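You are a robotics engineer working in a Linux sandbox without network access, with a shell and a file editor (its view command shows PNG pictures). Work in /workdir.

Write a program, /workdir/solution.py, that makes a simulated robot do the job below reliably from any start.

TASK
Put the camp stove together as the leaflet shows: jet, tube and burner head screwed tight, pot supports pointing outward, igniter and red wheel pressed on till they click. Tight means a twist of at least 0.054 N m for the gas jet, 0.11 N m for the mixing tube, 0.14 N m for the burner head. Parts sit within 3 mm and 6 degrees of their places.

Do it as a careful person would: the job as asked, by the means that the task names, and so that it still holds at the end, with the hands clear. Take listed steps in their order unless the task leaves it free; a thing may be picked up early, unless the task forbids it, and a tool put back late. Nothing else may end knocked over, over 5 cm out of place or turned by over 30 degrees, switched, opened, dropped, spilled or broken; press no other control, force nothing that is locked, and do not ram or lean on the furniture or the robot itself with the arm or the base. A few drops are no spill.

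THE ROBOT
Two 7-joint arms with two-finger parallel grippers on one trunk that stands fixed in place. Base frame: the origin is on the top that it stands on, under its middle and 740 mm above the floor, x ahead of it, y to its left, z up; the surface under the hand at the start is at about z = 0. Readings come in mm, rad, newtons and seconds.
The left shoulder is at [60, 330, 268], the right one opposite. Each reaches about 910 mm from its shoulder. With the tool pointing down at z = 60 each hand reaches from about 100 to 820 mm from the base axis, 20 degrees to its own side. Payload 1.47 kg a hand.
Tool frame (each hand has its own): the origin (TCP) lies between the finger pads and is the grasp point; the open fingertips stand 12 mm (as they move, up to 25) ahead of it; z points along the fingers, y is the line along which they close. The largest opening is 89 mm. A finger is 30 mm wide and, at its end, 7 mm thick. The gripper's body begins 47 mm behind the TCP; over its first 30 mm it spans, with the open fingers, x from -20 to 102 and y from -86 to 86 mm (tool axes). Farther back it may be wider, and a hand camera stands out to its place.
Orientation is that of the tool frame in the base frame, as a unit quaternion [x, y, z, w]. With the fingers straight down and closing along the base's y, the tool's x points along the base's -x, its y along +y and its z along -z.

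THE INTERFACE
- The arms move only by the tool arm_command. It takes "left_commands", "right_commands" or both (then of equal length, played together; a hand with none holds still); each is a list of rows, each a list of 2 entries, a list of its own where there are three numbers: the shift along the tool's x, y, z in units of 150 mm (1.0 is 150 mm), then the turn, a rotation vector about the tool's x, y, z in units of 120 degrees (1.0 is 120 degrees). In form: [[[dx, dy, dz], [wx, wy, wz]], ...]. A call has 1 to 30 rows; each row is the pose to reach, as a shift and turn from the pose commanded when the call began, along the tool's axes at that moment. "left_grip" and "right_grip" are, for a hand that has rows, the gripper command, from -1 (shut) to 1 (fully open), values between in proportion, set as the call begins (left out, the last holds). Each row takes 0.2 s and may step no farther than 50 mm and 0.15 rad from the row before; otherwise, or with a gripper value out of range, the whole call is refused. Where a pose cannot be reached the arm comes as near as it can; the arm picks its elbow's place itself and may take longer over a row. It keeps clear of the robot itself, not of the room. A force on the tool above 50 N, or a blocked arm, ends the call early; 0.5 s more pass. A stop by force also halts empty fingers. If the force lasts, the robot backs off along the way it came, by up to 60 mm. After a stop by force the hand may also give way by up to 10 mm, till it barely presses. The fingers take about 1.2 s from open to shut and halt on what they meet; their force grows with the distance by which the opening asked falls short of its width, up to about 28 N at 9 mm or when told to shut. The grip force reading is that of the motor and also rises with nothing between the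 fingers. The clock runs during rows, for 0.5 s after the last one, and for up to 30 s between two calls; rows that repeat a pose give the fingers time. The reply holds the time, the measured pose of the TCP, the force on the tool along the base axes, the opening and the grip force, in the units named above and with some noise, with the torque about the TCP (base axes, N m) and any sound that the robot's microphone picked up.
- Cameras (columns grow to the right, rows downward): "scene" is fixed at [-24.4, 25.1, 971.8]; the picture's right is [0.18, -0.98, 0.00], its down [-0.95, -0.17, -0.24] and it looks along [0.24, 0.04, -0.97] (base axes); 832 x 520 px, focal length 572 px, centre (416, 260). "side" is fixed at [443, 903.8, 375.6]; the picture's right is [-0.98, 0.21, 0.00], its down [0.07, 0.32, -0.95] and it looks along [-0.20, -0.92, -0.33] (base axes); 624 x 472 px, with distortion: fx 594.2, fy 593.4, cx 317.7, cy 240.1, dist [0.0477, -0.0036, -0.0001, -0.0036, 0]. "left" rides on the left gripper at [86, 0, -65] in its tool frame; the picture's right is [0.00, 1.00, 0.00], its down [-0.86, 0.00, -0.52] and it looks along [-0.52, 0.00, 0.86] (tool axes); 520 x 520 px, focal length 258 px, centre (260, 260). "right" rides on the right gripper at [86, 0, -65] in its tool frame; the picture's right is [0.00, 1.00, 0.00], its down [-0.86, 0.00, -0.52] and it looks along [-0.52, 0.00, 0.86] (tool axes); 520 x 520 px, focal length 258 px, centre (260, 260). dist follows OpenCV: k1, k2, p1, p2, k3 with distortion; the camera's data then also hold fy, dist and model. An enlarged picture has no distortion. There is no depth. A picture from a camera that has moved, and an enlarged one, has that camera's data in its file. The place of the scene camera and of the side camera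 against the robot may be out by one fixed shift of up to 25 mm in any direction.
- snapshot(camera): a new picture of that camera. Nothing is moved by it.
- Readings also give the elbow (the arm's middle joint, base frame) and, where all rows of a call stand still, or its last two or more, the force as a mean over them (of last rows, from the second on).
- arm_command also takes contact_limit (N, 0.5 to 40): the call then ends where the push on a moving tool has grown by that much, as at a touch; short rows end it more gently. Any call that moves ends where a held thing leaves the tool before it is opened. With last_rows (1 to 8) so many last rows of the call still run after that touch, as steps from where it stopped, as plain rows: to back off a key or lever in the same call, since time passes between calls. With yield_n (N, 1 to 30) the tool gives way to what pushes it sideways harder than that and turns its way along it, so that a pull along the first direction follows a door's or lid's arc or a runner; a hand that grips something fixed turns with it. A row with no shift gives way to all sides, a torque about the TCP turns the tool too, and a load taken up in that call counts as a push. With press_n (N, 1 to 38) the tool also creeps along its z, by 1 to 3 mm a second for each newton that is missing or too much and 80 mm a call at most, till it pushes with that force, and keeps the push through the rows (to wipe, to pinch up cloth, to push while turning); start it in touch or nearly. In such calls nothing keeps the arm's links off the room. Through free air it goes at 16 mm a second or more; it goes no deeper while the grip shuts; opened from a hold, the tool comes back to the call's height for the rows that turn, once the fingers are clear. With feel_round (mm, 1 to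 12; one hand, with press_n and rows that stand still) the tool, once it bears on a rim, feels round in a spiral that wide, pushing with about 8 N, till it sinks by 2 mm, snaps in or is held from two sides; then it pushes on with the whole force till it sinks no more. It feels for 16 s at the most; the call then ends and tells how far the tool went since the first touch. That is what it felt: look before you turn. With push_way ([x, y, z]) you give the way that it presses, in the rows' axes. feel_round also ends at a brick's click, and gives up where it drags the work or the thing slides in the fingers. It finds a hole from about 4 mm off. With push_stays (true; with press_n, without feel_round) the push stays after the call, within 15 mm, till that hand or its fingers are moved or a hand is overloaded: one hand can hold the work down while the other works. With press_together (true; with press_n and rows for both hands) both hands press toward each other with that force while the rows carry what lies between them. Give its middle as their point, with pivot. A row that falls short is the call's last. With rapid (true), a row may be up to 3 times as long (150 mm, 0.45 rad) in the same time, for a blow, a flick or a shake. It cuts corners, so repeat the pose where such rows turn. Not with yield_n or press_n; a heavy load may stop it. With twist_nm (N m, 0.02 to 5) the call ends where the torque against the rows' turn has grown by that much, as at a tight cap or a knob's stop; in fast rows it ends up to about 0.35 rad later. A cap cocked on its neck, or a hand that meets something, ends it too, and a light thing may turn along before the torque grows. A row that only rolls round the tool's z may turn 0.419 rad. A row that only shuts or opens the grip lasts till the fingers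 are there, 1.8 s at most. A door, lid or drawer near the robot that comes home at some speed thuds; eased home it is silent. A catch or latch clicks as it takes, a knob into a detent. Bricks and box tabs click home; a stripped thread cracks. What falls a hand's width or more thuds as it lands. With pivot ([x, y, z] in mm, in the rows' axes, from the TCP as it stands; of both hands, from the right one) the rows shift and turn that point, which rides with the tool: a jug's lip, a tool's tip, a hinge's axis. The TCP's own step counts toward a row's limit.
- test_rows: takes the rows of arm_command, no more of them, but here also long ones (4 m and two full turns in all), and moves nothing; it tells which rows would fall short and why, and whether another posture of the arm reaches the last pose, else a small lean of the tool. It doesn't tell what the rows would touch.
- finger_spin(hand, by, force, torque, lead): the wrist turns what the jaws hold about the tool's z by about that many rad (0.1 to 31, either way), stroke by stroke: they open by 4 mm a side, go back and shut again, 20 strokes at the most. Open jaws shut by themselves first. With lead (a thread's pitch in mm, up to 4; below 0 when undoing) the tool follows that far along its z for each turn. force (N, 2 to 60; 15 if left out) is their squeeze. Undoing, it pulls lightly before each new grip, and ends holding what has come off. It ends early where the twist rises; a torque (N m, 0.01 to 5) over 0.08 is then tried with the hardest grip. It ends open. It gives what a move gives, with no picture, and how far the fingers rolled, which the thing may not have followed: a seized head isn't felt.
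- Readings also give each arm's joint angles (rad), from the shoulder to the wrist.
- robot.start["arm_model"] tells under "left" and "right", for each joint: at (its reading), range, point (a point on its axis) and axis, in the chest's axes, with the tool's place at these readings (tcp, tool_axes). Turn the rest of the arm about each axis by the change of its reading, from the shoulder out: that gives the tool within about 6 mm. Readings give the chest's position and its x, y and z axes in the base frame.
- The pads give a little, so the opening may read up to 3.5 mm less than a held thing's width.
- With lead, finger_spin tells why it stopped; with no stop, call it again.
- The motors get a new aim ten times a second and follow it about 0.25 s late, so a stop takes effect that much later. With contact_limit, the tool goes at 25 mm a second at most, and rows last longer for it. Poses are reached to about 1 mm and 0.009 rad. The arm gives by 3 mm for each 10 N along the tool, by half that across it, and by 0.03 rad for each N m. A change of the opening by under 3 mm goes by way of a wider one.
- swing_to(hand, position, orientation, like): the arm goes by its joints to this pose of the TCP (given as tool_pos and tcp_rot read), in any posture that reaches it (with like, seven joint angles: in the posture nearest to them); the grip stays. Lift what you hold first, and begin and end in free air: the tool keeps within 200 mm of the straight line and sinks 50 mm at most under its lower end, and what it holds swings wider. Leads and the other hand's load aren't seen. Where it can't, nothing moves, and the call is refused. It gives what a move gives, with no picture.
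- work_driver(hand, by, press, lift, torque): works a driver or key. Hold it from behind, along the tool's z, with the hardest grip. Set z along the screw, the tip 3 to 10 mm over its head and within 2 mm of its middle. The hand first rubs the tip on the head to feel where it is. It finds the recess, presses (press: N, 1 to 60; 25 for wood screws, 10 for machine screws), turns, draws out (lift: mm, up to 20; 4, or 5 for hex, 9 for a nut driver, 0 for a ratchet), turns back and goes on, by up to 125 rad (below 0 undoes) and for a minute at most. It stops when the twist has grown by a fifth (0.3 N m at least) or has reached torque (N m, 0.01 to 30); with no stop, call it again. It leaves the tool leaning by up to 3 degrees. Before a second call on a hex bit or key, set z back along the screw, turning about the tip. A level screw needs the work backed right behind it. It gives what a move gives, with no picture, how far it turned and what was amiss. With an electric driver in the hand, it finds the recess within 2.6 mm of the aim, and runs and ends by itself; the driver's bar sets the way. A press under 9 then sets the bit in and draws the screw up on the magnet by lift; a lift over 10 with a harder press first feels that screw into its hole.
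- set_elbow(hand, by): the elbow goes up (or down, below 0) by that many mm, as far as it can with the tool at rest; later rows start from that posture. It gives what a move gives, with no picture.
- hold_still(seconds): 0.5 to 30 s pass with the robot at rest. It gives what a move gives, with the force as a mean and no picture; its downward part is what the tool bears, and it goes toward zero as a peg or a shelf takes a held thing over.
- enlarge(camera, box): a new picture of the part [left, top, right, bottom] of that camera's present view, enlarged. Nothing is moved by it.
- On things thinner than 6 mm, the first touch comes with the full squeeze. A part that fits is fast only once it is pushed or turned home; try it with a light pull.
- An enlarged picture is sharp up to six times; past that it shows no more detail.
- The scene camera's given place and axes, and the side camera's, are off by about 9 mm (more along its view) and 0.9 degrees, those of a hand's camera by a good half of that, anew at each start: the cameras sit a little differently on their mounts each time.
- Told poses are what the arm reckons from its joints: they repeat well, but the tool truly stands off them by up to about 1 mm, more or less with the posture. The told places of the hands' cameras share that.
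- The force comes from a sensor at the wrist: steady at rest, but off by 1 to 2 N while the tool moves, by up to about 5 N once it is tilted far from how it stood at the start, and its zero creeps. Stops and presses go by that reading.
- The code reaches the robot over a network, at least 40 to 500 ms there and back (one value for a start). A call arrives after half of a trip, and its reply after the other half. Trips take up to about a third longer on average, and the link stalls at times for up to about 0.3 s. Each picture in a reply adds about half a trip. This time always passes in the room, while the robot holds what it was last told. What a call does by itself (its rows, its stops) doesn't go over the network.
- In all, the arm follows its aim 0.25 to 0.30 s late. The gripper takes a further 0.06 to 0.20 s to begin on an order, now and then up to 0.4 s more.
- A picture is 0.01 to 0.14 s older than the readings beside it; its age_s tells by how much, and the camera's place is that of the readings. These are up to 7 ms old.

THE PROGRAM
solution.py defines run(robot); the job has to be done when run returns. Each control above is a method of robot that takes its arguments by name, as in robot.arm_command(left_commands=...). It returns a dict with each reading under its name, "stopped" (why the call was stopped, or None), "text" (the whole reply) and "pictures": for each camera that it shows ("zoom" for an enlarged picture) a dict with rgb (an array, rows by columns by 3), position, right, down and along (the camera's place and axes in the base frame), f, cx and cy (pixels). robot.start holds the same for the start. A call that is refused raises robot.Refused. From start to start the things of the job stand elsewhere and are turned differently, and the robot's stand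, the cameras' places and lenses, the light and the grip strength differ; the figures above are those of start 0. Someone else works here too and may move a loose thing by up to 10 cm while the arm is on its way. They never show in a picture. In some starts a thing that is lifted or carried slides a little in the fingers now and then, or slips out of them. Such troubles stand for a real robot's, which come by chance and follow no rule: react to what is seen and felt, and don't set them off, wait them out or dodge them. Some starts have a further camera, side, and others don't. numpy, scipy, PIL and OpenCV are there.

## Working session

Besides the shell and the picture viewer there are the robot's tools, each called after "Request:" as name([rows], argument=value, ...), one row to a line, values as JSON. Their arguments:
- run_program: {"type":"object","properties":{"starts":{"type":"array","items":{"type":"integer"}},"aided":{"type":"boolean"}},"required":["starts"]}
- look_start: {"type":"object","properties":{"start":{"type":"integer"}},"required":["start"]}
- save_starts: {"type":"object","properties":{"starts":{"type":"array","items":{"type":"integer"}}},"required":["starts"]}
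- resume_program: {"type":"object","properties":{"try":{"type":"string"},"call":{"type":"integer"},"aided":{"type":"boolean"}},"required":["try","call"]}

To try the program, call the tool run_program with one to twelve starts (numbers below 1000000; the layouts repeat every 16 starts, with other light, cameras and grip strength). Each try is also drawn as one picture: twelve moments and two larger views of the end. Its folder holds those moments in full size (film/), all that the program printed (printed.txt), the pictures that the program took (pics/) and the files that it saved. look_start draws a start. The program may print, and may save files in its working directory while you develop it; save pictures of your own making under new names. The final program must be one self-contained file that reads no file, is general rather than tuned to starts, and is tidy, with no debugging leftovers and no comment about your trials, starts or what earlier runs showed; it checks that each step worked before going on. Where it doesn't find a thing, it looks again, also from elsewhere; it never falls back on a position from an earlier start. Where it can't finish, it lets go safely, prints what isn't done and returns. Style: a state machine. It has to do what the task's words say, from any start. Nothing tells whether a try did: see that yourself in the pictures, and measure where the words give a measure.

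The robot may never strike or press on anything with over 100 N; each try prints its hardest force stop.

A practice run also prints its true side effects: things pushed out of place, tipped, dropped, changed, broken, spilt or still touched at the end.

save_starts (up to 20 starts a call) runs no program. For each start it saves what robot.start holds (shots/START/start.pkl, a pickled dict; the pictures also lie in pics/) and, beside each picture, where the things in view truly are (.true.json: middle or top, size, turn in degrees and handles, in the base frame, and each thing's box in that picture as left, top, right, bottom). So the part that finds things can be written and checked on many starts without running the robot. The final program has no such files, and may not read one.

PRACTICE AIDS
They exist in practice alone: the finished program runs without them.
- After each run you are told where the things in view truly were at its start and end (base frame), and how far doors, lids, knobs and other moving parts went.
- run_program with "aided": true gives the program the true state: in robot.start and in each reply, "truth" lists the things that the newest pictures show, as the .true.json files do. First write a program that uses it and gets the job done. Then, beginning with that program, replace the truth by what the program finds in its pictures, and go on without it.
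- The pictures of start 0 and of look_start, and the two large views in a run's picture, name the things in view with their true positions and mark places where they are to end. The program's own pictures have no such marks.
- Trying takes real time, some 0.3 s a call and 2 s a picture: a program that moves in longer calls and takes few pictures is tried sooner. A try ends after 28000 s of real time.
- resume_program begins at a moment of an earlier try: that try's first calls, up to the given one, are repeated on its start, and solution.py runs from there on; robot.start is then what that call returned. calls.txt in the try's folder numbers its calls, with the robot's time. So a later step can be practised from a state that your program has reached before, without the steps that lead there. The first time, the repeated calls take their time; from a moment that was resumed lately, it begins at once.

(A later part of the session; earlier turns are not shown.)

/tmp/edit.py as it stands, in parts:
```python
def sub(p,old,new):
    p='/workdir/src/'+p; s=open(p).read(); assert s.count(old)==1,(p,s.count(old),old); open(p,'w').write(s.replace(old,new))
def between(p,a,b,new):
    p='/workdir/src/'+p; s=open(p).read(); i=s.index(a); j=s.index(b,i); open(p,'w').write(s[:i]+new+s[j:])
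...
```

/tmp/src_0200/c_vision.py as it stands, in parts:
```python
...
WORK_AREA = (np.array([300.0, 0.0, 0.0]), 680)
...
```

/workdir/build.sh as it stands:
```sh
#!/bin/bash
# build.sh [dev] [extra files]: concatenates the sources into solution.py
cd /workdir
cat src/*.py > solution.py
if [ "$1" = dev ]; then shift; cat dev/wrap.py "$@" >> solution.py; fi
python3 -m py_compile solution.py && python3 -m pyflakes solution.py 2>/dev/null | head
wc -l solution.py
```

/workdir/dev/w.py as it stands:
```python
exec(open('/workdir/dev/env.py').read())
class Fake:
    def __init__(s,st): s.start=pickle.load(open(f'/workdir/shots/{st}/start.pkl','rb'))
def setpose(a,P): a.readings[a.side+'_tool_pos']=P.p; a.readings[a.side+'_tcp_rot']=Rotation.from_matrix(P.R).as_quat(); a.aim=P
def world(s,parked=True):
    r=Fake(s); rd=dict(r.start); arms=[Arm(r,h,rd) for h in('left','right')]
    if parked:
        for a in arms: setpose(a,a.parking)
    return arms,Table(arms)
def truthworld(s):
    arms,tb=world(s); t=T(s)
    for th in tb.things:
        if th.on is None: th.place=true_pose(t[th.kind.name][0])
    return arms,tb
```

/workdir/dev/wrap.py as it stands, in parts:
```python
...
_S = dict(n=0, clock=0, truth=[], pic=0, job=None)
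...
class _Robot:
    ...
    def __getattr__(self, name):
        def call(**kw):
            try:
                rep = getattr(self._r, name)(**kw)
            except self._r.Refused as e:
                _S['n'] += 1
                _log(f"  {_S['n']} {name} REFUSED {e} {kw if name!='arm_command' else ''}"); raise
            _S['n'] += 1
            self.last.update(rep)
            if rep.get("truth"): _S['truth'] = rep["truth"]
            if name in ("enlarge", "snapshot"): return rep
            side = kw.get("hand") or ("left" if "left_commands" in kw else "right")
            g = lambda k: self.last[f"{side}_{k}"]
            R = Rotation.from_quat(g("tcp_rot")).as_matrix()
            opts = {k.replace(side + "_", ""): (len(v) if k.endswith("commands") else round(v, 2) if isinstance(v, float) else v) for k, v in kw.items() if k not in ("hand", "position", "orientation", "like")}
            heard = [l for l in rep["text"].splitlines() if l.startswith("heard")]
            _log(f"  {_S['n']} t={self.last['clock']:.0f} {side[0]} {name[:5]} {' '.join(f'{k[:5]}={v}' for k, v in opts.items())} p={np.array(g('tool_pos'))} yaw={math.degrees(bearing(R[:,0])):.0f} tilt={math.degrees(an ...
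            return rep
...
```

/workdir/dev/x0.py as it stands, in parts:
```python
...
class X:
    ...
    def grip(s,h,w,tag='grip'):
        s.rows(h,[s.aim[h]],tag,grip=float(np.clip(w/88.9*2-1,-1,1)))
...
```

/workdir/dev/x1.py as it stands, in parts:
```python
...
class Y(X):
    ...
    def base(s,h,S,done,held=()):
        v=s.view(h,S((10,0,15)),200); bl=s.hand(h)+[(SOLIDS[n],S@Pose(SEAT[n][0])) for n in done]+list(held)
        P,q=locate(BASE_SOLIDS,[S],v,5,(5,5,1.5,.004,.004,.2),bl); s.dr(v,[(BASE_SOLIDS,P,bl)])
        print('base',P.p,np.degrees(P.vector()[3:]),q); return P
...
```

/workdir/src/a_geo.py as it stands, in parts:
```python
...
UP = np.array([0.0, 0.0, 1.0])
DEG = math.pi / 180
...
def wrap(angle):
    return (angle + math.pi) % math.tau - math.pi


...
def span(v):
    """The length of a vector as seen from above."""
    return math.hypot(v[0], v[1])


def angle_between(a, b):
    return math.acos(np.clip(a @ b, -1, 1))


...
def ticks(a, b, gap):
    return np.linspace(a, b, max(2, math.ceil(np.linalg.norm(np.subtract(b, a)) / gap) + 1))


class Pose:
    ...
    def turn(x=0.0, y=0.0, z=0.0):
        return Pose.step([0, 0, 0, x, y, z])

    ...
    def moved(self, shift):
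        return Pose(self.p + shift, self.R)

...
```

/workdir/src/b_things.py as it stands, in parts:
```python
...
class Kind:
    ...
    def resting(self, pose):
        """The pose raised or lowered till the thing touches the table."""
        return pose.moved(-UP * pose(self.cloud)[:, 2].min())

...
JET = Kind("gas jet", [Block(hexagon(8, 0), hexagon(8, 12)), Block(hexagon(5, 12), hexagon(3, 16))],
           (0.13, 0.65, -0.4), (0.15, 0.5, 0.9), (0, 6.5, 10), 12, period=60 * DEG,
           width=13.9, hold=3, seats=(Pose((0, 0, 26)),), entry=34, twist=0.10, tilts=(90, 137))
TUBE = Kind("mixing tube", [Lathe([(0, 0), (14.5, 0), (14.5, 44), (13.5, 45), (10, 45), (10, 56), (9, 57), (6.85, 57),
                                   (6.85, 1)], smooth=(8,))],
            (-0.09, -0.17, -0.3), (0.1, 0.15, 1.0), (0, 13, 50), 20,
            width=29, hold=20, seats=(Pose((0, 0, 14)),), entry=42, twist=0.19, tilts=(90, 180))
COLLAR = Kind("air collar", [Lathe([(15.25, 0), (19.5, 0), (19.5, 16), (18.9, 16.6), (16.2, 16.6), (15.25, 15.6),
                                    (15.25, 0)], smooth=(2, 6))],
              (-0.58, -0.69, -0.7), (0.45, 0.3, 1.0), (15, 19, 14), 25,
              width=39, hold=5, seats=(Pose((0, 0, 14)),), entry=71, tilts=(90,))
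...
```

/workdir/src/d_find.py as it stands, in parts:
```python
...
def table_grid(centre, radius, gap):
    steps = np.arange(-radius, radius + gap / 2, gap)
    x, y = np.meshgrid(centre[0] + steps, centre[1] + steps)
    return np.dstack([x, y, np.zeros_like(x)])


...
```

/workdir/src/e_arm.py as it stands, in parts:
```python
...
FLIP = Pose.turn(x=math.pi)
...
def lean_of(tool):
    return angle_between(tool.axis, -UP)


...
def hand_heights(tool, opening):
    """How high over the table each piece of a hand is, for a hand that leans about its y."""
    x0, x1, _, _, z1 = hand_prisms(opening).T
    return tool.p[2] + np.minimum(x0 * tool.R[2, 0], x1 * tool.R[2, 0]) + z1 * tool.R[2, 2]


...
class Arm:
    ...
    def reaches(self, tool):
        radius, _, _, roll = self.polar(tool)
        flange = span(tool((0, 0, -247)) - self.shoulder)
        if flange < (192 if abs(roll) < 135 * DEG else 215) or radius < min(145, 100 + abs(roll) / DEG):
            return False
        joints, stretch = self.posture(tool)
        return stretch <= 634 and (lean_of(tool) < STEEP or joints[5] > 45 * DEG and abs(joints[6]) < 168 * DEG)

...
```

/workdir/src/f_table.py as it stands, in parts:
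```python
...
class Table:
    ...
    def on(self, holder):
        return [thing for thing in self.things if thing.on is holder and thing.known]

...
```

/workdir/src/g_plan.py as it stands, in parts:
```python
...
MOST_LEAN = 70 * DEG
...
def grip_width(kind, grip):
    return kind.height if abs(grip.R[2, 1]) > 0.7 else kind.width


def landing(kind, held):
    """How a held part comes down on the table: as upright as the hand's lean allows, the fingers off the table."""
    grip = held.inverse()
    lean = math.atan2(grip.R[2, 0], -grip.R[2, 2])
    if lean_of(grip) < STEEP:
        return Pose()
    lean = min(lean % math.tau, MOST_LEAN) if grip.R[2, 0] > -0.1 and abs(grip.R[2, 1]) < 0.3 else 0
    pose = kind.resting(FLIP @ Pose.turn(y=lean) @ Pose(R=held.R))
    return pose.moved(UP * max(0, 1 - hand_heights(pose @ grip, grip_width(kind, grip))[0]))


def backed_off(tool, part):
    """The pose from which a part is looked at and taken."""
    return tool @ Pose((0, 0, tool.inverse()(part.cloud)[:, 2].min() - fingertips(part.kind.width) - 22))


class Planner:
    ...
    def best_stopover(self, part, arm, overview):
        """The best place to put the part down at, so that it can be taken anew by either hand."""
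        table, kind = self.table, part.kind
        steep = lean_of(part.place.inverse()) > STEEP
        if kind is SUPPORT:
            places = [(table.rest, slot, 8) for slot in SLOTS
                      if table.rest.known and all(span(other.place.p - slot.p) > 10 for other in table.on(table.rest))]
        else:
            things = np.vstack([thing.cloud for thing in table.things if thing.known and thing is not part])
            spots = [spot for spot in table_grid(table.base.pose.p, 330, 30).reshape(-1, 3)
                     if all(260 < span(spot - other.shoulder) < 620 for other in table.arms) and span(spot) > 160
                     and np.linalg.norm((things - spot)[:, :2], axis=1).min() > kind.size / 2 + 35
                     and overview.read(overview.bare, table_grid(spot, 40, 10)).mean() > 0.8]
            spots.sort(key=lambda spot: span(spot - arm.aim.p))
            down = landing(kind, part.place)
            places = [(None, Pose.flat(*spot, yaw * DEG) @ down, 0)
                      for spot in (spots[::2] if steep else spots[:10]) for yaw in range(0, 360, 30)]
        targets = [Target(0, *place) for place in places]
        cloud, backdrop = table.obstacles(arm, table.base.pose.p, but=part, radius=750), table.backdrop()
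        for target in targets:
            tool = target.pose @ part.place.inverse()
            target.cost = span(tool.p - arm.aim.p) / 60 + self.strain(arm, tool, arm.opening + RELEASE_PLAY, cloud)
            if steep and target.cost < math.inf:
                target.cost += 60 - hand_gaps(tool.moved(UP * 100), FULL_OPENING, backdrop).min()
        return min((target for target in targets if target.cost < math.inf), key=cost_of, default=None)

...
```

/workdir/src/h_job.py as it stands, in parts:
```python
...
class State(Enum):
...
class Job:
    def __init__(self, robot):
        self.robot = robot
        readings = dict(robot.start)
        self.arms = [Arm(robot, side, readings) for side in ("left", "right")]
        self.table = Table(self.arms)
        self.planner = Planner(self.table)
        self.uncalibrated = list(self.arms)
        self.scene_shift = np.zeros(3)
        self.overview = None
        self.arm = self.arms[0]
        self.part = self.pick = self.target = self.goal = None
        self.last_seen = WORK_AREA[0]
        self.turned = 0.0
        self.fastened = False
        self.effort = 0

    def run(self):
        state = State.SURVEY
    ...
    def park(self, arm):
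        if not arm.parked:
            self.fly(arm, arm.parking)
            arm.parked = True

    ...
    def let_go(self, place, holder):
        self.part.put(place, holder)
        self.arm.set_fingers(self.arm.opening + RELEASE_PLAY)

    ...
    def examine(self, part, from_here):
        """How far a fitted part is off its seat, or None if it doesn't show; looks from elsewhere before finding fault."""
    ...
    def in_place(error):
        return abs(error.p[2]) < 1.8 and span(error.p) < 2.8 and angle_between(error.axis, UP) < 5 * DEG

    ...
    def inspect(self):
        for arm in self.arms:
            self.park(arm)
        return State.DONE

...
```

```bash
cd /workdir; sed -n 301,600p src/h_job.py; cat dev/t_drop.py
```

```text
        elif part.disturbed:
            view = arm.look(part.middle, 1.2 * kind.size + 30)
            pose, quality = fit_fallen(view, kind, part.middle, 9, self.table.blockers(arm, part))
            pose = good_fit(kind, quality) and pose
        else:
            pose = self.measure_part(part, [part.pose @ turn for turn in kind.turns(6 * DEG)], 8,
                                     (5, 5, 0, 0, 0, 0.3 * bool(kind.period)))
        if not pose:
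            part.disturbed = bool(kind.tilts)
            self.planner.failed.append((arm, self.pick.tool))
            return State.APPROACH
        part.place = part.on.pose.inverse() @ pose if part.on else pose
        self.plan_pick([part])
        way = (arm.aim.inverse() @ backed_off(self.pick.tool, part)).vector()
        near = self.pick.arm is arm and np.linalg.norm(way[:3]) < 15 and np.linalg.norm(way[3:]) < 0.6
        return State.GRASP if near else State.AIM

    def grasp(self):
        arm, part, tool, width = self.arm, self.part, self.pick.tool, self.pick.width
        if abs(arm.opening - width - PICK_PLAY) > 8:
            arm.set_fingers(width + PICK_PLAY)
        arm.line(backed_off(tool, part) @ Pose((0, 0, 16)))
        if arm.line(tool, step=10, contact_limit=8):
            if not part.fallen or arm.distance_to(tool) > 4:
                raise Blocked(f"the fingers met something on the way to the {part.kind.name}")
            arm.line(arm.aim.moved(UP * 1.5))
        arm.centre_on(tool.p)
        arm.set_fingers(0)
        if not -min(3.5, width - 1) < arm.opening - width < 3:
            raise Blocked(f"the fingers didn't shut on the {part.kind.name}")
        held = arm.pose.inverse() @ part.pose
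        gripped = part.kind.middle if part.fallen else (part.kind.hold_x, 0, part.kind.hold)
        part.put(held.moved((0, -held(gripped)[1], 0)), arm)
        arm.load = part
        arm.line(arm.aim.moved(UP * 30), step=6)
        self.measure_load()
        return State.CARRY

    def carry(self):
        arm, part, table = self.arm, self.part, self.table
        self.target = target = (self.planner.best_seat(part, arm, part.place)
                                or self.planner.best_stopover(part, arm, self.overview))
        if target is None:
            return State.GIVE_UP
        self.goal = tool = target.pose @ part.place.inverse()
        below = [target.holder, *table.on(target.holder)] if target.holder else []
        self.fly(arm, tool.moved(UP * (18 + max((thing.cloud[:, 2].max() - target.pose.p[2] for thing in below), default=20))))
        if not self.measure_load():
            self.target = self.planner.best_stopover(part, arm, self.overview)
            return State.CARRY if self.target is None else State.LOWER
        return State.LOWER if target.holder is None or self.measure_holder(target.holder) else self.find_holder_again()

    def find_holder_again(self):
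        holder = self.target.holder
        print(f"the {holder.kind.name} isn't where it was")
        self.arm.line(self.arm.aim.at_height(250))
        self.last_seen = holder.pose.p
        if holder not in self.look_around(holder.pose.p):
            holder.lose()
        return State.NEXT

    def lower(self):
        arm, part, kind, target = self.arm, self.part, self.part.kind, self.target

        def seated_tool():
            tool = target.pose @ part.place.inverse()
            if angle_between(tool.axis, arm.aim.axis) < 1.5 * DEG:
                tool = Pose(R=(Pose.turn(z=wrap(tool.yaw - arm.aim.yaw)) @ arm.aim).R)
                tool = tool.moved(target.pose.p - tool(part.place.p))
            return tool

        self.goal = tool = seated_tool()
        if span(tool.p - arm.aim.p) > 15:
            self.fly(arm, tool.at_height(max(arm.aim.p[2], tool.p[2] + 60)))
        may_slide = kind.height - kind.hold if kind is SUPPORT else 0
        over = tool.moved(UP * (target.entry + may_slide + 6))
        if arm.aim.p[2] - over.p[2] > 25:
            arm.line(over.at_height(arm.aim.p[2]))
            if arm.line(over, step=5, contact_limit=5):
                raise Blocked(f"the {kind.name} met something on the way down")
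            if target.holder and not self.measure_holder(target.holder):
                return self.find_holder_again()
            tool = seated_tool()
        arm.line(tool.moved(UP * (target.entry + may_slide + 4)))
        on_stove = target.holder is self.table.base
        resting = on_stove * (THREAD_TURN / math.tau * PITCH if kind.twist else 3 if kind.clicks else 0)
        allowed = max(resting + 2, min(may_slide, target.entry) - 3) if target.holder else math.inf
        arm.sounds = ""
        if not self.feel_way_in(tool, allowed):
            print(f"the {kind.name} doesn't go in")
            arm.line(tool.at_height(max(arm.aim.p[2], over.p[2]) + 8), step=5)
            return State.CARRY
        self.turned, self.fastened = 0.0, not (kind.twist or kind.clicks)
        if on_stove and kind.clicks:
            return State.PRESS
        self.let_go(target.seat.moved(UP * resting), target.holder)
        if on_stove:
            return State.SCREW if kind.twist else State.CHECK
        arm.line(backed_off(arm.aim, part), step=15)
        if part.disturbed and not part.fallen:
            part.put(Pose.flat(*part.pose.p[:2]))
        return State.NEXT

    def feel_way_in(self, tool, allowed):
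        """Lowers the part until it touches, and tries close by while that is more than allowed over its seat."""
        arm = self.arm
        if self.part.kind is SUPPORT:
            shifts = [self.target.pose.R[:, 0] * x for x in (-2.5, 2.5, -5, 5, -7.5, 7.5)]
        else:
            shifts = [heading(k * 144 * DEG) * (0.8 if k < 5 else 1.7) for k in range(10)]
        for shift in [np.zeros(3), *shifts]:
            if shift.any():
                arm.line(arm.aim.moved(UP * 2))
                arm.line(tool.moved(shift).at_height(arm.aim.p[2]), step=2, contact_limit=3)
            arm.centre_on(tool.p + shift)
            for force in (4, 5):
                arm.line(arm.aim.at_height(tool.p[2] - 2.5), step=2 if force == 4 else 1, contact_limit=force)
                if arm.pose.p[2] - tool.p[2] <= allowed:
                    return True
        return False

    def let_go(self, place, holder):
        self.part.put(place, holder)
        self.arm.set_fingers(self.arm.opening + RELEASE_PLAY)

    def take_hold(self, roll=None):
        """Grips the part where it sits on the stove, from straight above and at the given roll."""
        arm, part = self.arm, self.part
        centre = part.pose((0, 0, part.kind.hold)) + UP * fingertips(part.kind.width)
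        if part.kind is IGNITER:
            centre += unit((centre - self.table.base.pose.p) * (1, 1, 0)) * 5
        if arm.line(downward(centre, arm.aim.yaw), step=10, contact_limit=8):
            raise Blocked(f"the fingers met something beside the {part.kind.name}")
        if roll is not None:
            arm.roll(arm.polar(arm.aim)[3] - roll)
        arm.centre_on(centre)
        slack = arm.twist
        arm.set_fingers(0)
        if abs(arm.opening - part.kind.width) > 3.5:
            raise Blocked(f"the fingers didn't shut on the {part.kind.name}")
        return slack

    def wind(self, angle, step, **options):
        """Turns the part on its thread and keeps track of it; tells whether the twist has risen."""
        arm, part = self.arm, self.part
        before = arm.polar(arm.pose)[3]
        stopped = arm.roll(angle, step, **options)
        turned = before - arm.polar(arm.pose)[3]
        self.turned += turned
        height = max(THREAD_TURN - self.turned, 0) / math.tau * PITCH
        part.place = Pose.flat(0, 0, part.kind.seats[0].p[2] + height, part.place.yaw - turned)
        return stopped

    def screw(self):
        arm, part, kind = self.arm, self.part, self.part.kind
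        arc = self.planner.free_arc(part, arm)
        if arc is None:
            raise Blocked(f"no room to turn the {kind.name}")

        def room():
            return arm.polar(arm.pose)[3] - arc[0]

        snug = False
        while self.turned < THREAD_TURN + 2 * math.tau:
            start = arc[1]
            if kind is JET:
                start -= (arm.polar(arm.pose)[1] + start - part.pose.yaw - 30 * DEG) % (60 * DEG)
            slack = self.take_hold(start)
            if not snug and self.turned < FREE_TURN - 0.3:
                snug = self.wind(min(room(), FREE_TURN - self.turned), 0.41, press_n=3, twist_nm=0.09)
            if not snug and room() > TIGHTENING_ROOM + 0.2:
                snug = self.wind(room() - TIGHTENING_ROOM, 0.1, press_n=7, twist_nm=0.07)
            while snug and room() > 0.1 and not self.fastened:
                self.wind(0.1 if arm.twist - slack < 0.04 else 0.05, 0.035, pause=2, press_n=8)
                self.fastened = arm.twist - slack >= kind.twist
            if self.fastened:
                print(f"{kind.name}: {arm.twist - slack:.2f} N m after {self.turned / math.tau:.2f} turns")
            self.let_go(part.place, part.on)
            if self.fastened:
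                break
        return State.CHECK

    def press(self):
        arm = self.arm
        if not arm.load:
            self.take_hold()
        for force in (16, 16, 19, 22):
            if "snap" not in arm.sounds:
                arm.stay(8, press_n=force, push_way=(-UP @ arm.aim.R).tolist())
        self.fastened = "snap" in arm.sounds
        self.let_go(self.target.seat, self.table.base)
        return State.CHECK

    def check(self):
        arm, part, kind = self.arm, self.part, self.part.kind
        self.withdraw(max(0, part.cloud[:, 2].max() + 47 - arm.aim.p[2]))
        error = self.examine(part, from_here=kind is not SUPPORT)
        if error is None:
            print(f"the {kind.name} doesn't show in its place")
            self.last_seen = part.pose.p
            part.lose()
            return State.NEXT
        if self.in_place(error) and self.fastened:
            part.done, self.effort, self.planner.failed = True, 0, []
            return State.NEXT
        self.fastened, self.turned = False, max(self.turned, FREE_TURN)
        if not (kind.twist or kind.clicks):
            return State.AIM
        self.use(arm)
        self.fly(arm, downward(part.pose((0, 0, kind.height + 47)), arm.aim.yaw), opening=kind.width + RELEASE_PLAY)
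        return State.SCREW if kind.twist else State.PRESS

    def examine(self, part, from_here):
        """How far a fitted part is off its seat, or None if it doesn't show; looks from elsewhere before finding fault."""
        found = None
        for viewpoint in [None] * from_here + self.planner.viewpoints(part, self.arm)[:5:2]:
            if viewpoint:
                self.use(viewpoint.arm)
                self.fly(self.arm, viewpoint.tool, opening=FULL_OPENING)
            self.measure_holder(self.table.base)
            error = self.measure_fitted(part)
            found = error or found
            if error:
                print(f"{part.kind.name}: {error.p[2]:.1f} mm high, {span(error.p):.1f} mm aside, "
                      f"leaning by {angle_between(error.axis, UP) / DEG:.1f} degrees")
                if self.in_place(error):
                    break
        return found

    @staticmethod
    def in_place(error):
        return abs(error.p[2]) < 1.8 and span(error.p) < 2.8 and angle_between(error.axis, UP) < 5 * DEG

    def recover(self):
        """Gets the hand clear after a trouble, and sees what has become of the part."""
        arm, part = self.arm, self.part
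        self.goal = None
        if arm.load and arm.opening < 1:
            self.last_seen = arm.pose.at_height(0).p
            arm.load = None
            part.lose()
        self.get_clear()
        if arm.load:
            return State.CARRY
        if part and part.place is None:
            arm.set_fingers(FULL_OPENING)
            self.look_around(self.last_seen, 200)
        elif part and part.on is self.table.base and not part.done:
            return State.CHECK
        return State.NEXT if self.overview else State.SURVEY

    def inspect(self):
        for arm in self.arms:
            self.park(arm)
        return State.DONE

    def set_down(self):
        arm, part = self.arm, self.arm.load
        if part:
            target = self.planner.best_stopover(part, arm, self.overview)
            if target:
                self.fly(arm, (target.pose @ part.place.inverse()).moved(UP * 40))
            arm.line(arm.aim.at_height(0), step=3, contact_limit=4)

    def finish(self):
        """Sets down what is still held, takes the hands away and tells how it went."""
        for self.arm in sorted(self.arms, key=lambda arm: arm.parked):
            with suppress(Blocked, Lost):
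                self.set_down()
            with suppress(Blocked):
                self.arm.load = None
                self.get_clear()
                self.park(self.arm)
        left = [thing.kind.name for kind in dict.fromkeys(ORDER) for thing in self.table.things
                if thing.kind is kind and not thing.done]
        print("Not done: " + ", ".join(left) if left else "The stove is put together.")


def run(robot):
    Job(robot).run()
exec(open('/workdir/dev/w.py').read())
KIND={k.name:k for k in ORDER}; ims=[]
for s in map(int,sys.argv[1:]):
    arms,tb=truthworld(s)
    scene=load(sorted(glob.glob(f'runs/022_start{s}/pics/*_scene.png'))[1])
    for r in json.load(open(f'runs/022_start{s}/drops.json')):
        t=r['truth']; kind=KIND[t['name']]
        if kind is SUPPORT: continue
        part=[x for x in tb.things if x.kind is kind][0]; part.lose(); c=np.array(t['centre']); o=f"{s} {kind.name[-6:]:6} z{c[2]:.0f} tilt {t['tilt']:3}"
        for k,l in enumerate(r['looks']):
            t0=time.time(); v=View(cv2.imread(f"runs/022_start{s}/{l['name']}.png")[...,::-1].copy(),Pose.step(np.array(l['camera'])),l['f'],*l['c'])
            arm=arms[l['side']=='right']; setpose(arm,Pose.step(np.array(l['tool'])))
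            if k==0:
                for th in tb.things:
                    if th.known and th is not part: v.explain(th.cloud)
                tb.explain_robot(v); f=sightings(v,kind,(c*(1,1,0),150)); g=sightings_of_fallen(v,kind,(c*(1,1,0),150))
                _=' | up '+' '.join(f'{x.score:.2f}@{span(x.pose.p-c):.0f}' for x in f)+' | any '+' '.join(f'{x.score:.2f}@{span(x.pose(kind.middle)-c):.0f}/{angle_between(x.pose.axis,UP)/DEG:.0f}' for x in g)
            else:
                part.put(Pose(c)); pose,q=fit_fallen(v,kind,c+(3,-3,0),9,tb.blockers(arm,part)); part.put(pose)
                o+=f' | close q={q:.2f} err={pose(kind.middle)-c} tilt={angle_between(pose.axis,UP)/DEG:.0f}'
                ims.append(cv2.resize(draw(v,[(kind.solids,pose,())]),(200,200),interpolation=cv2.INTER_AREA))
                pk=Planner(tb).best_pick([part],arm); o+=' NOPICK' if pk is None else f' pick {pk.cost:.0f} lean {lean_of(pk.tool)/DEG:.0f}'
                setpose(arm,arm.parking)
                if pk and part.fallen:
                    a=pk.arm; setpose(a,pk.tool); a.readings[a.side+'_gripper_width']=pk.width; part.put(pk.tool.inverse()@part.pose,a)
                    tg=Planner(tb).best_seat(part,a,part.place) or Planner(tb).best_stopover(part,a,scene)
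                    o+=' NOSPOT' if not tg else f' w={pk.width:.0f} -> cost {tg.cost:.0f} at {tg.pose.p} tilt {angle_between(tg.pose.axis,UP)/DEG:.0f} lean {lean_of(tg.pose@part.place.inverse())/DEG:.0f} {"base" if tg.holder else ""}'
                    part.put(pose); setpose(a,a.parking)
        print(o,'%.1fs'%(time.time()-t0),flush=True)
```

```bash
cd /workdir; cat /tmp/e.py; cat /tmp/e.py - > /tmp/edit.py <<'EOF'
between('src/g_plan.py', '''    lean = min(lean % math.tau, MOST_LEAN) if grip''', '''def backed_off''', '''    lean = min(lean % math.tau, MOST_LEAN) if grip.R[2, 0] > -0.1 and abs(grip.R[2, 1]) < 0.3 else 0
    for less in ticks(0, 16 * DEG, 2 * DEG):
        pose = kind.resting(FLIP @ Pose.turn(y=lean - less) @ Pose(R=held.R))
        pose = pose.moved(UP * max(0, 1 - hand_heights(pose @ grip, grip_width(kind, grip))[0]))
        if hand_heights(pose @ grip, grip_width(kind, grip))[3:].min() > 7:
            break
    return pose


''')
sub('src/h_job.py', '''    def inspect(self):
        for arm in self.arms:
            self.park(arm)
        return State.DONE
''', '''    def inspect(self):
        """A last look at the parts that still show; one that has left its place is taken up again."""
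        self.inspections += 1
        for part in self.table.on(self.table.base):
            if part.kind not in (JET, TUBE, COLLAR) and not self.in_place(self.examine(part, from_here=True)):
                self.part, part.done, self.fastened = part, False, True
                return State.CHECK if self.inspections < 3 else State.GIVE_UP
        return State.DONE
''')
sub('src/h_job.py', '''        self.effort = 0

''', '''        self.effort = self.inspections = 0

''')
sub('src/h_job.py', '''        return abs(error.p[2]) < 1.8 and span(error.p) < 2.8 and angle_between(error.axis, UP) < 5 * DEG
''', '''        return bool(error) and abs(error.p[2]) < 1.8 and span(error.p) < 2.8 and angle_between(error.axis, UP) < 5 * DEG
''')
sub('src/h_job.py', '''        self.let_go(self.target.seat, self.table.base)
''', '''        self.let_go(self.part.kind.seats[0], self.table.base)
''')
sub('dev/wrap.py', '''        def call(**kw):
''', '''        def call(**kw):
            if _S['n'] > 1300: raise RuntimeError("call limit")
''')
EOF
python /tmp/edit.py; sed -n '/^def landing/,/^def backed_off/p' src/g_plan.py; ./build.sh; export OMP_NUM_THREADS=1 OPENBLAS_NUM_THREADS=1; timeout 200 python dev/t_drop.py 3 12 8
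```

```text
def sub(p,old,new):
    p='/workdir/src/'+p; s=open(p).read(); assert s.count(old)==1,(p,s.count(old),old); open(p,'w').write(s.replace(old,new))
def between(p,a,b,new):
    p='/workdir/src/'+p; s=open(p).read(); i=s.index(a); j=s.index(b,i); open(p,'w').write(s[:i]+new+s[j:])
def landing(kind, held):
    """How a held part comes down on the table: as upright as the hand's lean allows, the fingers off the table."""
    grip = held.inverse()
    lean = math.atan2(grip.R[2, 0], -grip.R[2, 2])
    if lean_of(grip) < STEEP:
        return Pose()
    lean = min(lean % math.tau, MOST_LEAN) if grip.R[2, 0] > -0.1 and abs(grip.R[2, 1]) < 0.3 else 0
    pose = kind.resting(FLIP @ Pose.turn(y=lean) @ Pose(R=held.R))
    return pose.moved(UP * max(0, 1 - hand_heights(pose @ grip, grip_width(kind, grip))[0]))


def backed_off(tool, part):
1874 solution.py
3 as jet z19 tilt  90 | close q=0.53 err=[  7.01   0.53 -11.74] tilt=92 NOPICK 0.4s
3 g tube z15 tilt  90 | close q=0.83 err=[ 0.15 -0.33 -0.52] tilt=90 pick 71 lean 0 w=57 -> cost 5 at [377.29 190.53  14.64] tilt 90 lean 0  0.9s
3 collar z28 tilt  23 | close q=0.45 err=[-4.21  3.32 -8.44] tilt=91 pick 37 lean 0 NOSPOT 0.6s
3  guard z7 tilt   0 | close q=0.96 err=[ 0.18 -0.36 -0.3 ] tilt=0 pick 13 lean 0 1.5s
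3 gniter z21 tilt  90 | close q=0.69 err=[ -2.13  -7.23 -11.28] tilt=89 NOPICK 0.4s
3  wheel z15 tilt  90 | close q=0.69 err=[-0.1  -0.08 -0.16] tilt=90 NOPICK 0.3s
12 as jet z8 tilt 137 | close q=0.46 err=[-0.12 -1.76 -0.31] tilt=138 pick 46 lean 0 w=14 -> cost 23 at [461.03 127.82   6.49] tilt 68 lean 70  1.1s
12 g tube z29 tilt   0 | close q=0.88 err=[-0.39 -0.56 -0.5 ] tilt=0 pick 11 lean 0 2.5s
12 collar z20 tilt  90 2.5s
12  guard z13 tilt  18 | close q=0.44 err=[ 3.79 -5.21 -5.01] tilt=177 pick 66 lean 0 NOSPOT 0.8s
12 r head z16 tilt 180 | close q=0.72 err=[ 0.08  0.36 -0.5 ] tilt=180 pick 44 lean 35 NOSPOT 1.1s
12 gniter z31 tilt   0 | close q=0.97 err=[-0.54  0.77  2.5 ] tilt=0 pick 10 lean 0 2.9s
12  wheel z15 tilt  90 | close q=0.59 err=[-0.17 -0.52 -0.01] tilt=92 pick 30 lean 0 NOSPOT 0.6s
8 as jet z8 tilt   0 | close q=0.94 err=[-0.47  0.11  0.  ] tilt=0 pick 18 lean 0 2.3s
8 g tube z22 tilt  72 | close q=0.30 err=[-0.02 -4.7  -7.26] tilt=91 NOPICK 0.5s
8 collar z23 tilt   0 | close q=0.42 err=[ -3.4    1.86 -14.7 ] tilt=0 NOPICK 0.8s
8  guard z7 tilt 180 | close q=0.71 err=[ 0.25  0.23 -0.25] tilt=180 pick 62 lean 0 NOSPOT 0.7s
8 r head z19 tilt  67 | close q=0.69 err=[-0.42 -0.1  -0.04] tilt=67 pick 10 lean 10 w=40 -> cost 12 at [322.63 221.53   0.  ] tilt 0 lean 57  0.9s
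8 gniter z9 tilt  90 | close q=0.84 err=[-3.31 -1.42  0.32] tilt=89 pick 77 lean 0 w=67 -> cost 6 at [172.63 -48.47   8.91] tilt 89 lean 0  0.6s
8  wheel z16 tilt 111 | close q=0.24 err=[-3.04 -4.57 -7.25] tilt=0 pick 17 lean 0 1.5s
Traceback (most recent call last):
  File "/tmp/edit.py", line 5, in <module>
    between('src/g_plan.py', '''    lean = min(lean % math.tau, MOST_LEAN) if grip''', '''def backed_off''', '''    lean = min(lean % math.tau, MOST_LEAN) if grip.R[2, 0] > -0.1 and abs(grip.R[2, 1]) < 0.3 else 0
    ~~~~~~~^^^^^^^^^^^^^^^^^^^^^^^^^^^^^^^^^^^^^^^^^^^^^^^^^^^^^^^^^^^^^^^^^^^^^^^^^^^^^^^^^^^^^^^^^^^^^^^^^^^^^^^^^^^^^^^^^^^^^^^^^^^^^^^^^^^^^^^^^^^^^^^^^^^^^^^^^^^^^^^^^^^^^^^^^^^^^^^^^^^^^^^^^^^^^^^^^^^^^^^^^
        for less in ticks(0, 16 * DEG, 2 * DEG):
        ^^^^^^^^^^^^^^^^^^^^^^^^^^^^^^^^^^^^^^^^
    ...<6 lines>...
    
    
    ''')
    ^^^^
  File "/tmp/edit.py", line 4, in between
    p='/workdir/src/'+p; s=open(p).read(); i=s.index(a); j=s.index(b,i); open(p,'w').write(s[:i]+new+s[j:])
                           ~~~~^^^
FileNotFoundError: [Errno 2] No such file or directory: '/workdir/src/src/g_plan.py'
```

```bash
cd /workdir; sed -i "s#'src/#'#; s#'dev/wrap.py'#'../dev/wrap.py'#" /tmp/edit.py; sed -i "s#p='/workdir/'#p='/workdir/src/'#" /tmp/edit.py; head -5 /tmp/edit.py | cut -c1-150; python /tmp/edit.py;  ./build.sh dev; export OMP_NUM_THREADS=1 OPENBLAS_NUM_THREADS=1; timeout 200 python dev/t_drop.py 3 12 8 | cut -c1-200
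```

```text
def sub(p,old,new):
    p='/workdir/src/'+p; s=open(p).read(); assert s.count(old)==1,(p,s.count(old),old); open(p,'w').write(s.replace(old,new))
def between(p,a,b,new):
    p='/workdir/src/'+p; s=open(p).read(); i=s.index(a); j=s.index(b,i); open(p,'w').write(s[:i]+new+s[j:])
between('g_plan.py', '''    lean = min(lean % math.tau, MOST_LEAN) if grip''', '''def backed_off''', '''    lean = min(lean % math.tau, MOST_LEAN) if 
1970 solution.py
3 as jet z19 tilt  90 | close q=0.53 err=[  7.01   0.53 -11.74] tilt=92 NOPICK 0.4s
3 g tube z15 tilt  90 | close q=0.83 err=[ 0.15 -0.33 -0.52] tilt=90 pick 71 lean 0 w=57 -> cost 5 at [377.29 190.53  14.64] tilt 90 lean 0  0.9s
3 collar z28 tilt  23 | close q=0.45 err=[-4.21  3.32 -8.44] tilt=91 pick 37 lean 0 NOSPOT 0.6s
3  guard z7 tilt   0 | close q=0.96 err=[ 0.18 -0.36 -0.3 ] tilt=0 pick 13 lean 0 1.4s
3 gniter z21 tilt  90 | close q=0.69 err=[ -2.13  -7.23 -11.28] tilt=89 NOPICK 0.4s
3  wheel z15 tilt  90 | close q=0.69 err=[-0.1  -0.08 -0.16] tilt=90 NOPICK 0.3s
12 as jet z8 tilt 137 | close q=0.46 err=[-0.12 -1.76 -0.31] tilt=138 pick 46 lean 0 w=14 -> cost 23 at [461.03 127.82   6.49] tilt 68 lean 70  1.2s
12 g tube z29 tilt   0 | close q=0.88 err=[-0.39 -0.56 -0.5 ] tilt=0 pick 11 lean 0 2.5s
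12 collar z20 tilt  90 2.5s
12  guard z13 tilt  18 | close q=0.44 err=[ 3.79 -5.21 -5.01] tilt=177 pick 66 lean 0 NOSPOT 0.8s
12 r head z16 tilt 180 | close q=0.72 err=[ 0.08  0.36 -0.5 ] tilt=180 pick 44 lean 35 NOSPOT 1.2s
12 gniter z31 tilt   0 | close q=0.97 err=[-0.54  0.77  2.5 ] tilt=0 pick 10 lean 0 2.7s
12  wheel z15 tilt  90 | close q=0.59 err=[-0.17 -0.52 -0.01] tilt=92 pick 30 lean 0 NOSPOT 0.5s
8 as jet z8 tilt   0 | close q=0.94 err=[-0.47  0.11  0.  ] tilt=0 pick 18 lean 0 2.2s
8 g tube z22 tilt  72 | close q=0.30 err=[-0.02 -4.7  -7.26] tilt=91 NOPICK 0.6s
8 collar z23 tilt   0 | close q=0.42 err=[ -3.4    1.86 -14.7 ] tilt=0 NOPICK 0.8s
8  guard z7 tilt 180 | close q=0.71 err=[ 0.25  0.23 -0.25] tilt=180 pick 62 lean 0 NOSPOT 0.7s
8 r head z19 tilt  67 | close q=0.69 err=[-0.42 -0.1  -0.04] tilt=67 pick 10 lean 10 w=40 -> cost 12 at [322.63 221.53   0.  ] tilt 0 lean 57  0.8s
8 gniter z9 tilt  90 | close q=0.84 err=[-3.31 -1.42  0.32] tilt=89 pick 77 lean 0 w=67 -> cost 6 at [172.63 -48.47   8.91] tilt 89 lean 0  0.5s
8  wheel z16 tilt 111 | close q=0.24 err=[-3.04 -4.57 -7.25] tilt=0 pick 17 lean 0 1.4s
```

```bash
cd /workdir; export OMP_NUM_THREADS=1 OPENBLAS_NUM_THREADS=1; sed "s/^                    o+=' NOSPOT'.*/                    dn=landing(kind,part.place); tl=dn@part.place.inverse(); o+=f' TILT {angle_between(dn.axis,UP)\/DEG:.0f} lean {lean_of(tl)\/DEG:.0f} z {tl.p[2]:.1f} hh {hand_heights(tl,pk.width+8)} {bool(tg)}'/" dev/t_drop.py > /tmp/t_drop2.py; timeout 100 python /tmp/t_drop2.py 12 8 | grep TILT | cut -c1-15,60-260
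```

```text
12 as jet z8 ti] tilt=138 pick 46 lean 0 TILT 68 lean 70 z 25.1 hh [ 2.39  7.61 11.63 22.34  9.11 97.52 17.43] True 1.1s
12  guard z13 t1] tilt=177 pick 66 lean 0 TILT 112 lean 70 z 43.8 hh [ 22.92  28.14  32.16  41.04  27.81 116.22  36.12] False 0.7s
12 r head z16 t ] tilt=180 pick 44 lean 35 TILT 75 lean 70 z 23.3 hh [ 1.33  6.55 10.57 20.58  7.35 95.76 15.66] False 1.0s
12  wheel z15 t1] tilt=92 pick 30 lean 0 TILT 22 lean 70 z 23.6 hh [ 1.2   6.41 10.44 20.85  7.62 96.03 15.94] False 0.5s
8  guard z7 til tilt=180 pick 62 lean 0 TILT 110 lean 70 z 29.3 hh [  8.5   13.72  17.74  26.62  13.39 101.79  21.7 ] False 0.6s
8 r head z19 ti] tilt=67 pick 10 lean 10 TILT 0 lean 57 z 29.2 hh [  4.02  13.02  21.43  38.09  33.55 105.09  63.43] True 0.8s
8 gniter z9 til tilt=89 pick 77 lean 0 TILT 89 lean 0 z 20.8 hh [  3.7   21.7   41.7   67.84  97.84  67.84 190.84] True 0.6s
```

```bash
cd /workdir; export OMP_NUM_THREADS=1 OPENBLAS_NUM_THREADS=1; cat > /tmp/patch.py <<'EOF'
import collections
CNT=collections.Counter()
_st=Planner.strain
def st(self,arm,tool,opening,cloud):
    r=_st(self,arm,tool,opening,cloud)
    if lean_of(tool)>50*DEG:
        other,=(o for o in self.table.arms if o is not arm)
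        to_other=min(span(p-other.shoulder) for p in tool([(0,0,0),(0,0,-247)]))
        why='ok' if r<1e9 else 'other' if to_other<220 else 'reach' if not arm.reaches(tool) else 'reachup' if not arm.reaches(tool.moved(UP*150)) else 'gap'
        CNT[why]+=1
    return r
Planner.strain=st
EOF
sed -i "s/^KIND=/exec(open('\/tmp\/patch.py').read())\nKIND=/; s/{bool(tg)}'/{bool(tg)} {a.side} {dict(CNT)}'; CNT.clear()/" /tmp/t_drop2.py; timeout 100 python /tmp/t_drop2.py 12 8 | grep TILT | cut -c1-15,150-300
```

```text
12 as jet z8 ti7.43] True left {'gap': 119, 'reach': 152, 'other': 16, 'ok': 1} 1.3s
12  guard z13 t116.22  36.12] False left {'reach': 18, 'gap': 24, 'other': 6} 0.8s
12 r head z16 t 15.66] False left {'reach': 88, 'gap': 45, 'other': 11} 1.1s
12  wheel z15 t5.94] False right {'gap': 28, 'reach': 82, 'other': 10} 0.6s
8  guard z7 til1.79  21.7 ] False left {'reach': 22, 'gap': 14, 'other': 12} 0.7s
8 r head z19 ti.09  63.43] True left {'reach': 27, 'gap': 39, 'ok': 4, 'reachup': 1, 'other': 13} 0.8s
8 gniter z9 til4 190.84] True right {} 0.5s
```

```bash
cd /workdir; export OMP_NUM_THREADS=1 OPENBLAS_NUM_THREADS=1; cat /tmp/e.py - > /tmp/edit.py <<'EOF'
sub('g_plan.py', '''            spots = [spot for spot in table_grid(table.base.pose.p, 330, 30).reshape(-1, 3)
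                     if all(260 < span(spot - other.shoulder) < 620 for other in table.arms) and span(spot) > 160
''', '''            takers = [arm] if part.disturbed else table.arms
            spots = [spot for spot in table_grid(*WORK_AREA, 30).reshape(-1, 3)
                     if all(260 < span(spot - taker.shoulder) < 620 for taker in takers) and spot[0] > 130
''')
sub('g_plan.py', '''(spots[::2] if steep else spots[:10]) for yaw in range(0, 360, 30)]''', '''(spots if steep else spots[:10]) for yaw in range(0, 360, 20)]''')
EOF
python /tmp/edit.py; ./build.sh dev; timeout 100 python /tmp/t_drop2.py 12 8 3 | grep TILT | cut -c1-15,150-300
```

```text
1971 solution.py
12 as jet z8 ti7.43] True left {'gap': 708, 'reach': 1360, 'other': 300, 'ok': 188} 4.9s
12  guard z13 t116.22  36.12] True left {'reach': 788, 'gap': 378, 'ok': 208, 'other': 228} 3.5s
12 r head z16 t 15.66] True left {'reach': 1239, 'gap': 470, 'ok': 188, 'other': 263} 4.4s
12  wheel z15 t5.94] True right {'gap': 491, 'reach': 1523, 'other': 79, 'ok': 373} 3.7s
8  guard z7 til1.79  21.7 ] True left {'reach': 1160, 'gap': 470, 'ok': 349, 'other': 37} 3.4s
8 r head z19 ti.09  63.43] True left {'reach': 1004, 'ok': 575, 'gap': 666, 'reachup': 47, 'other': 48} 4.6s
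8 gniter z9 til4 190.84] True right {} 6.3s
3 g tube z15 ti01 196.01] True left {} 4.1s
3 collar z28 ti.06  24.97] True left {'reach': 1337, 'gap': 589, 'other': 72, 'ok': 306} 3.7s
```

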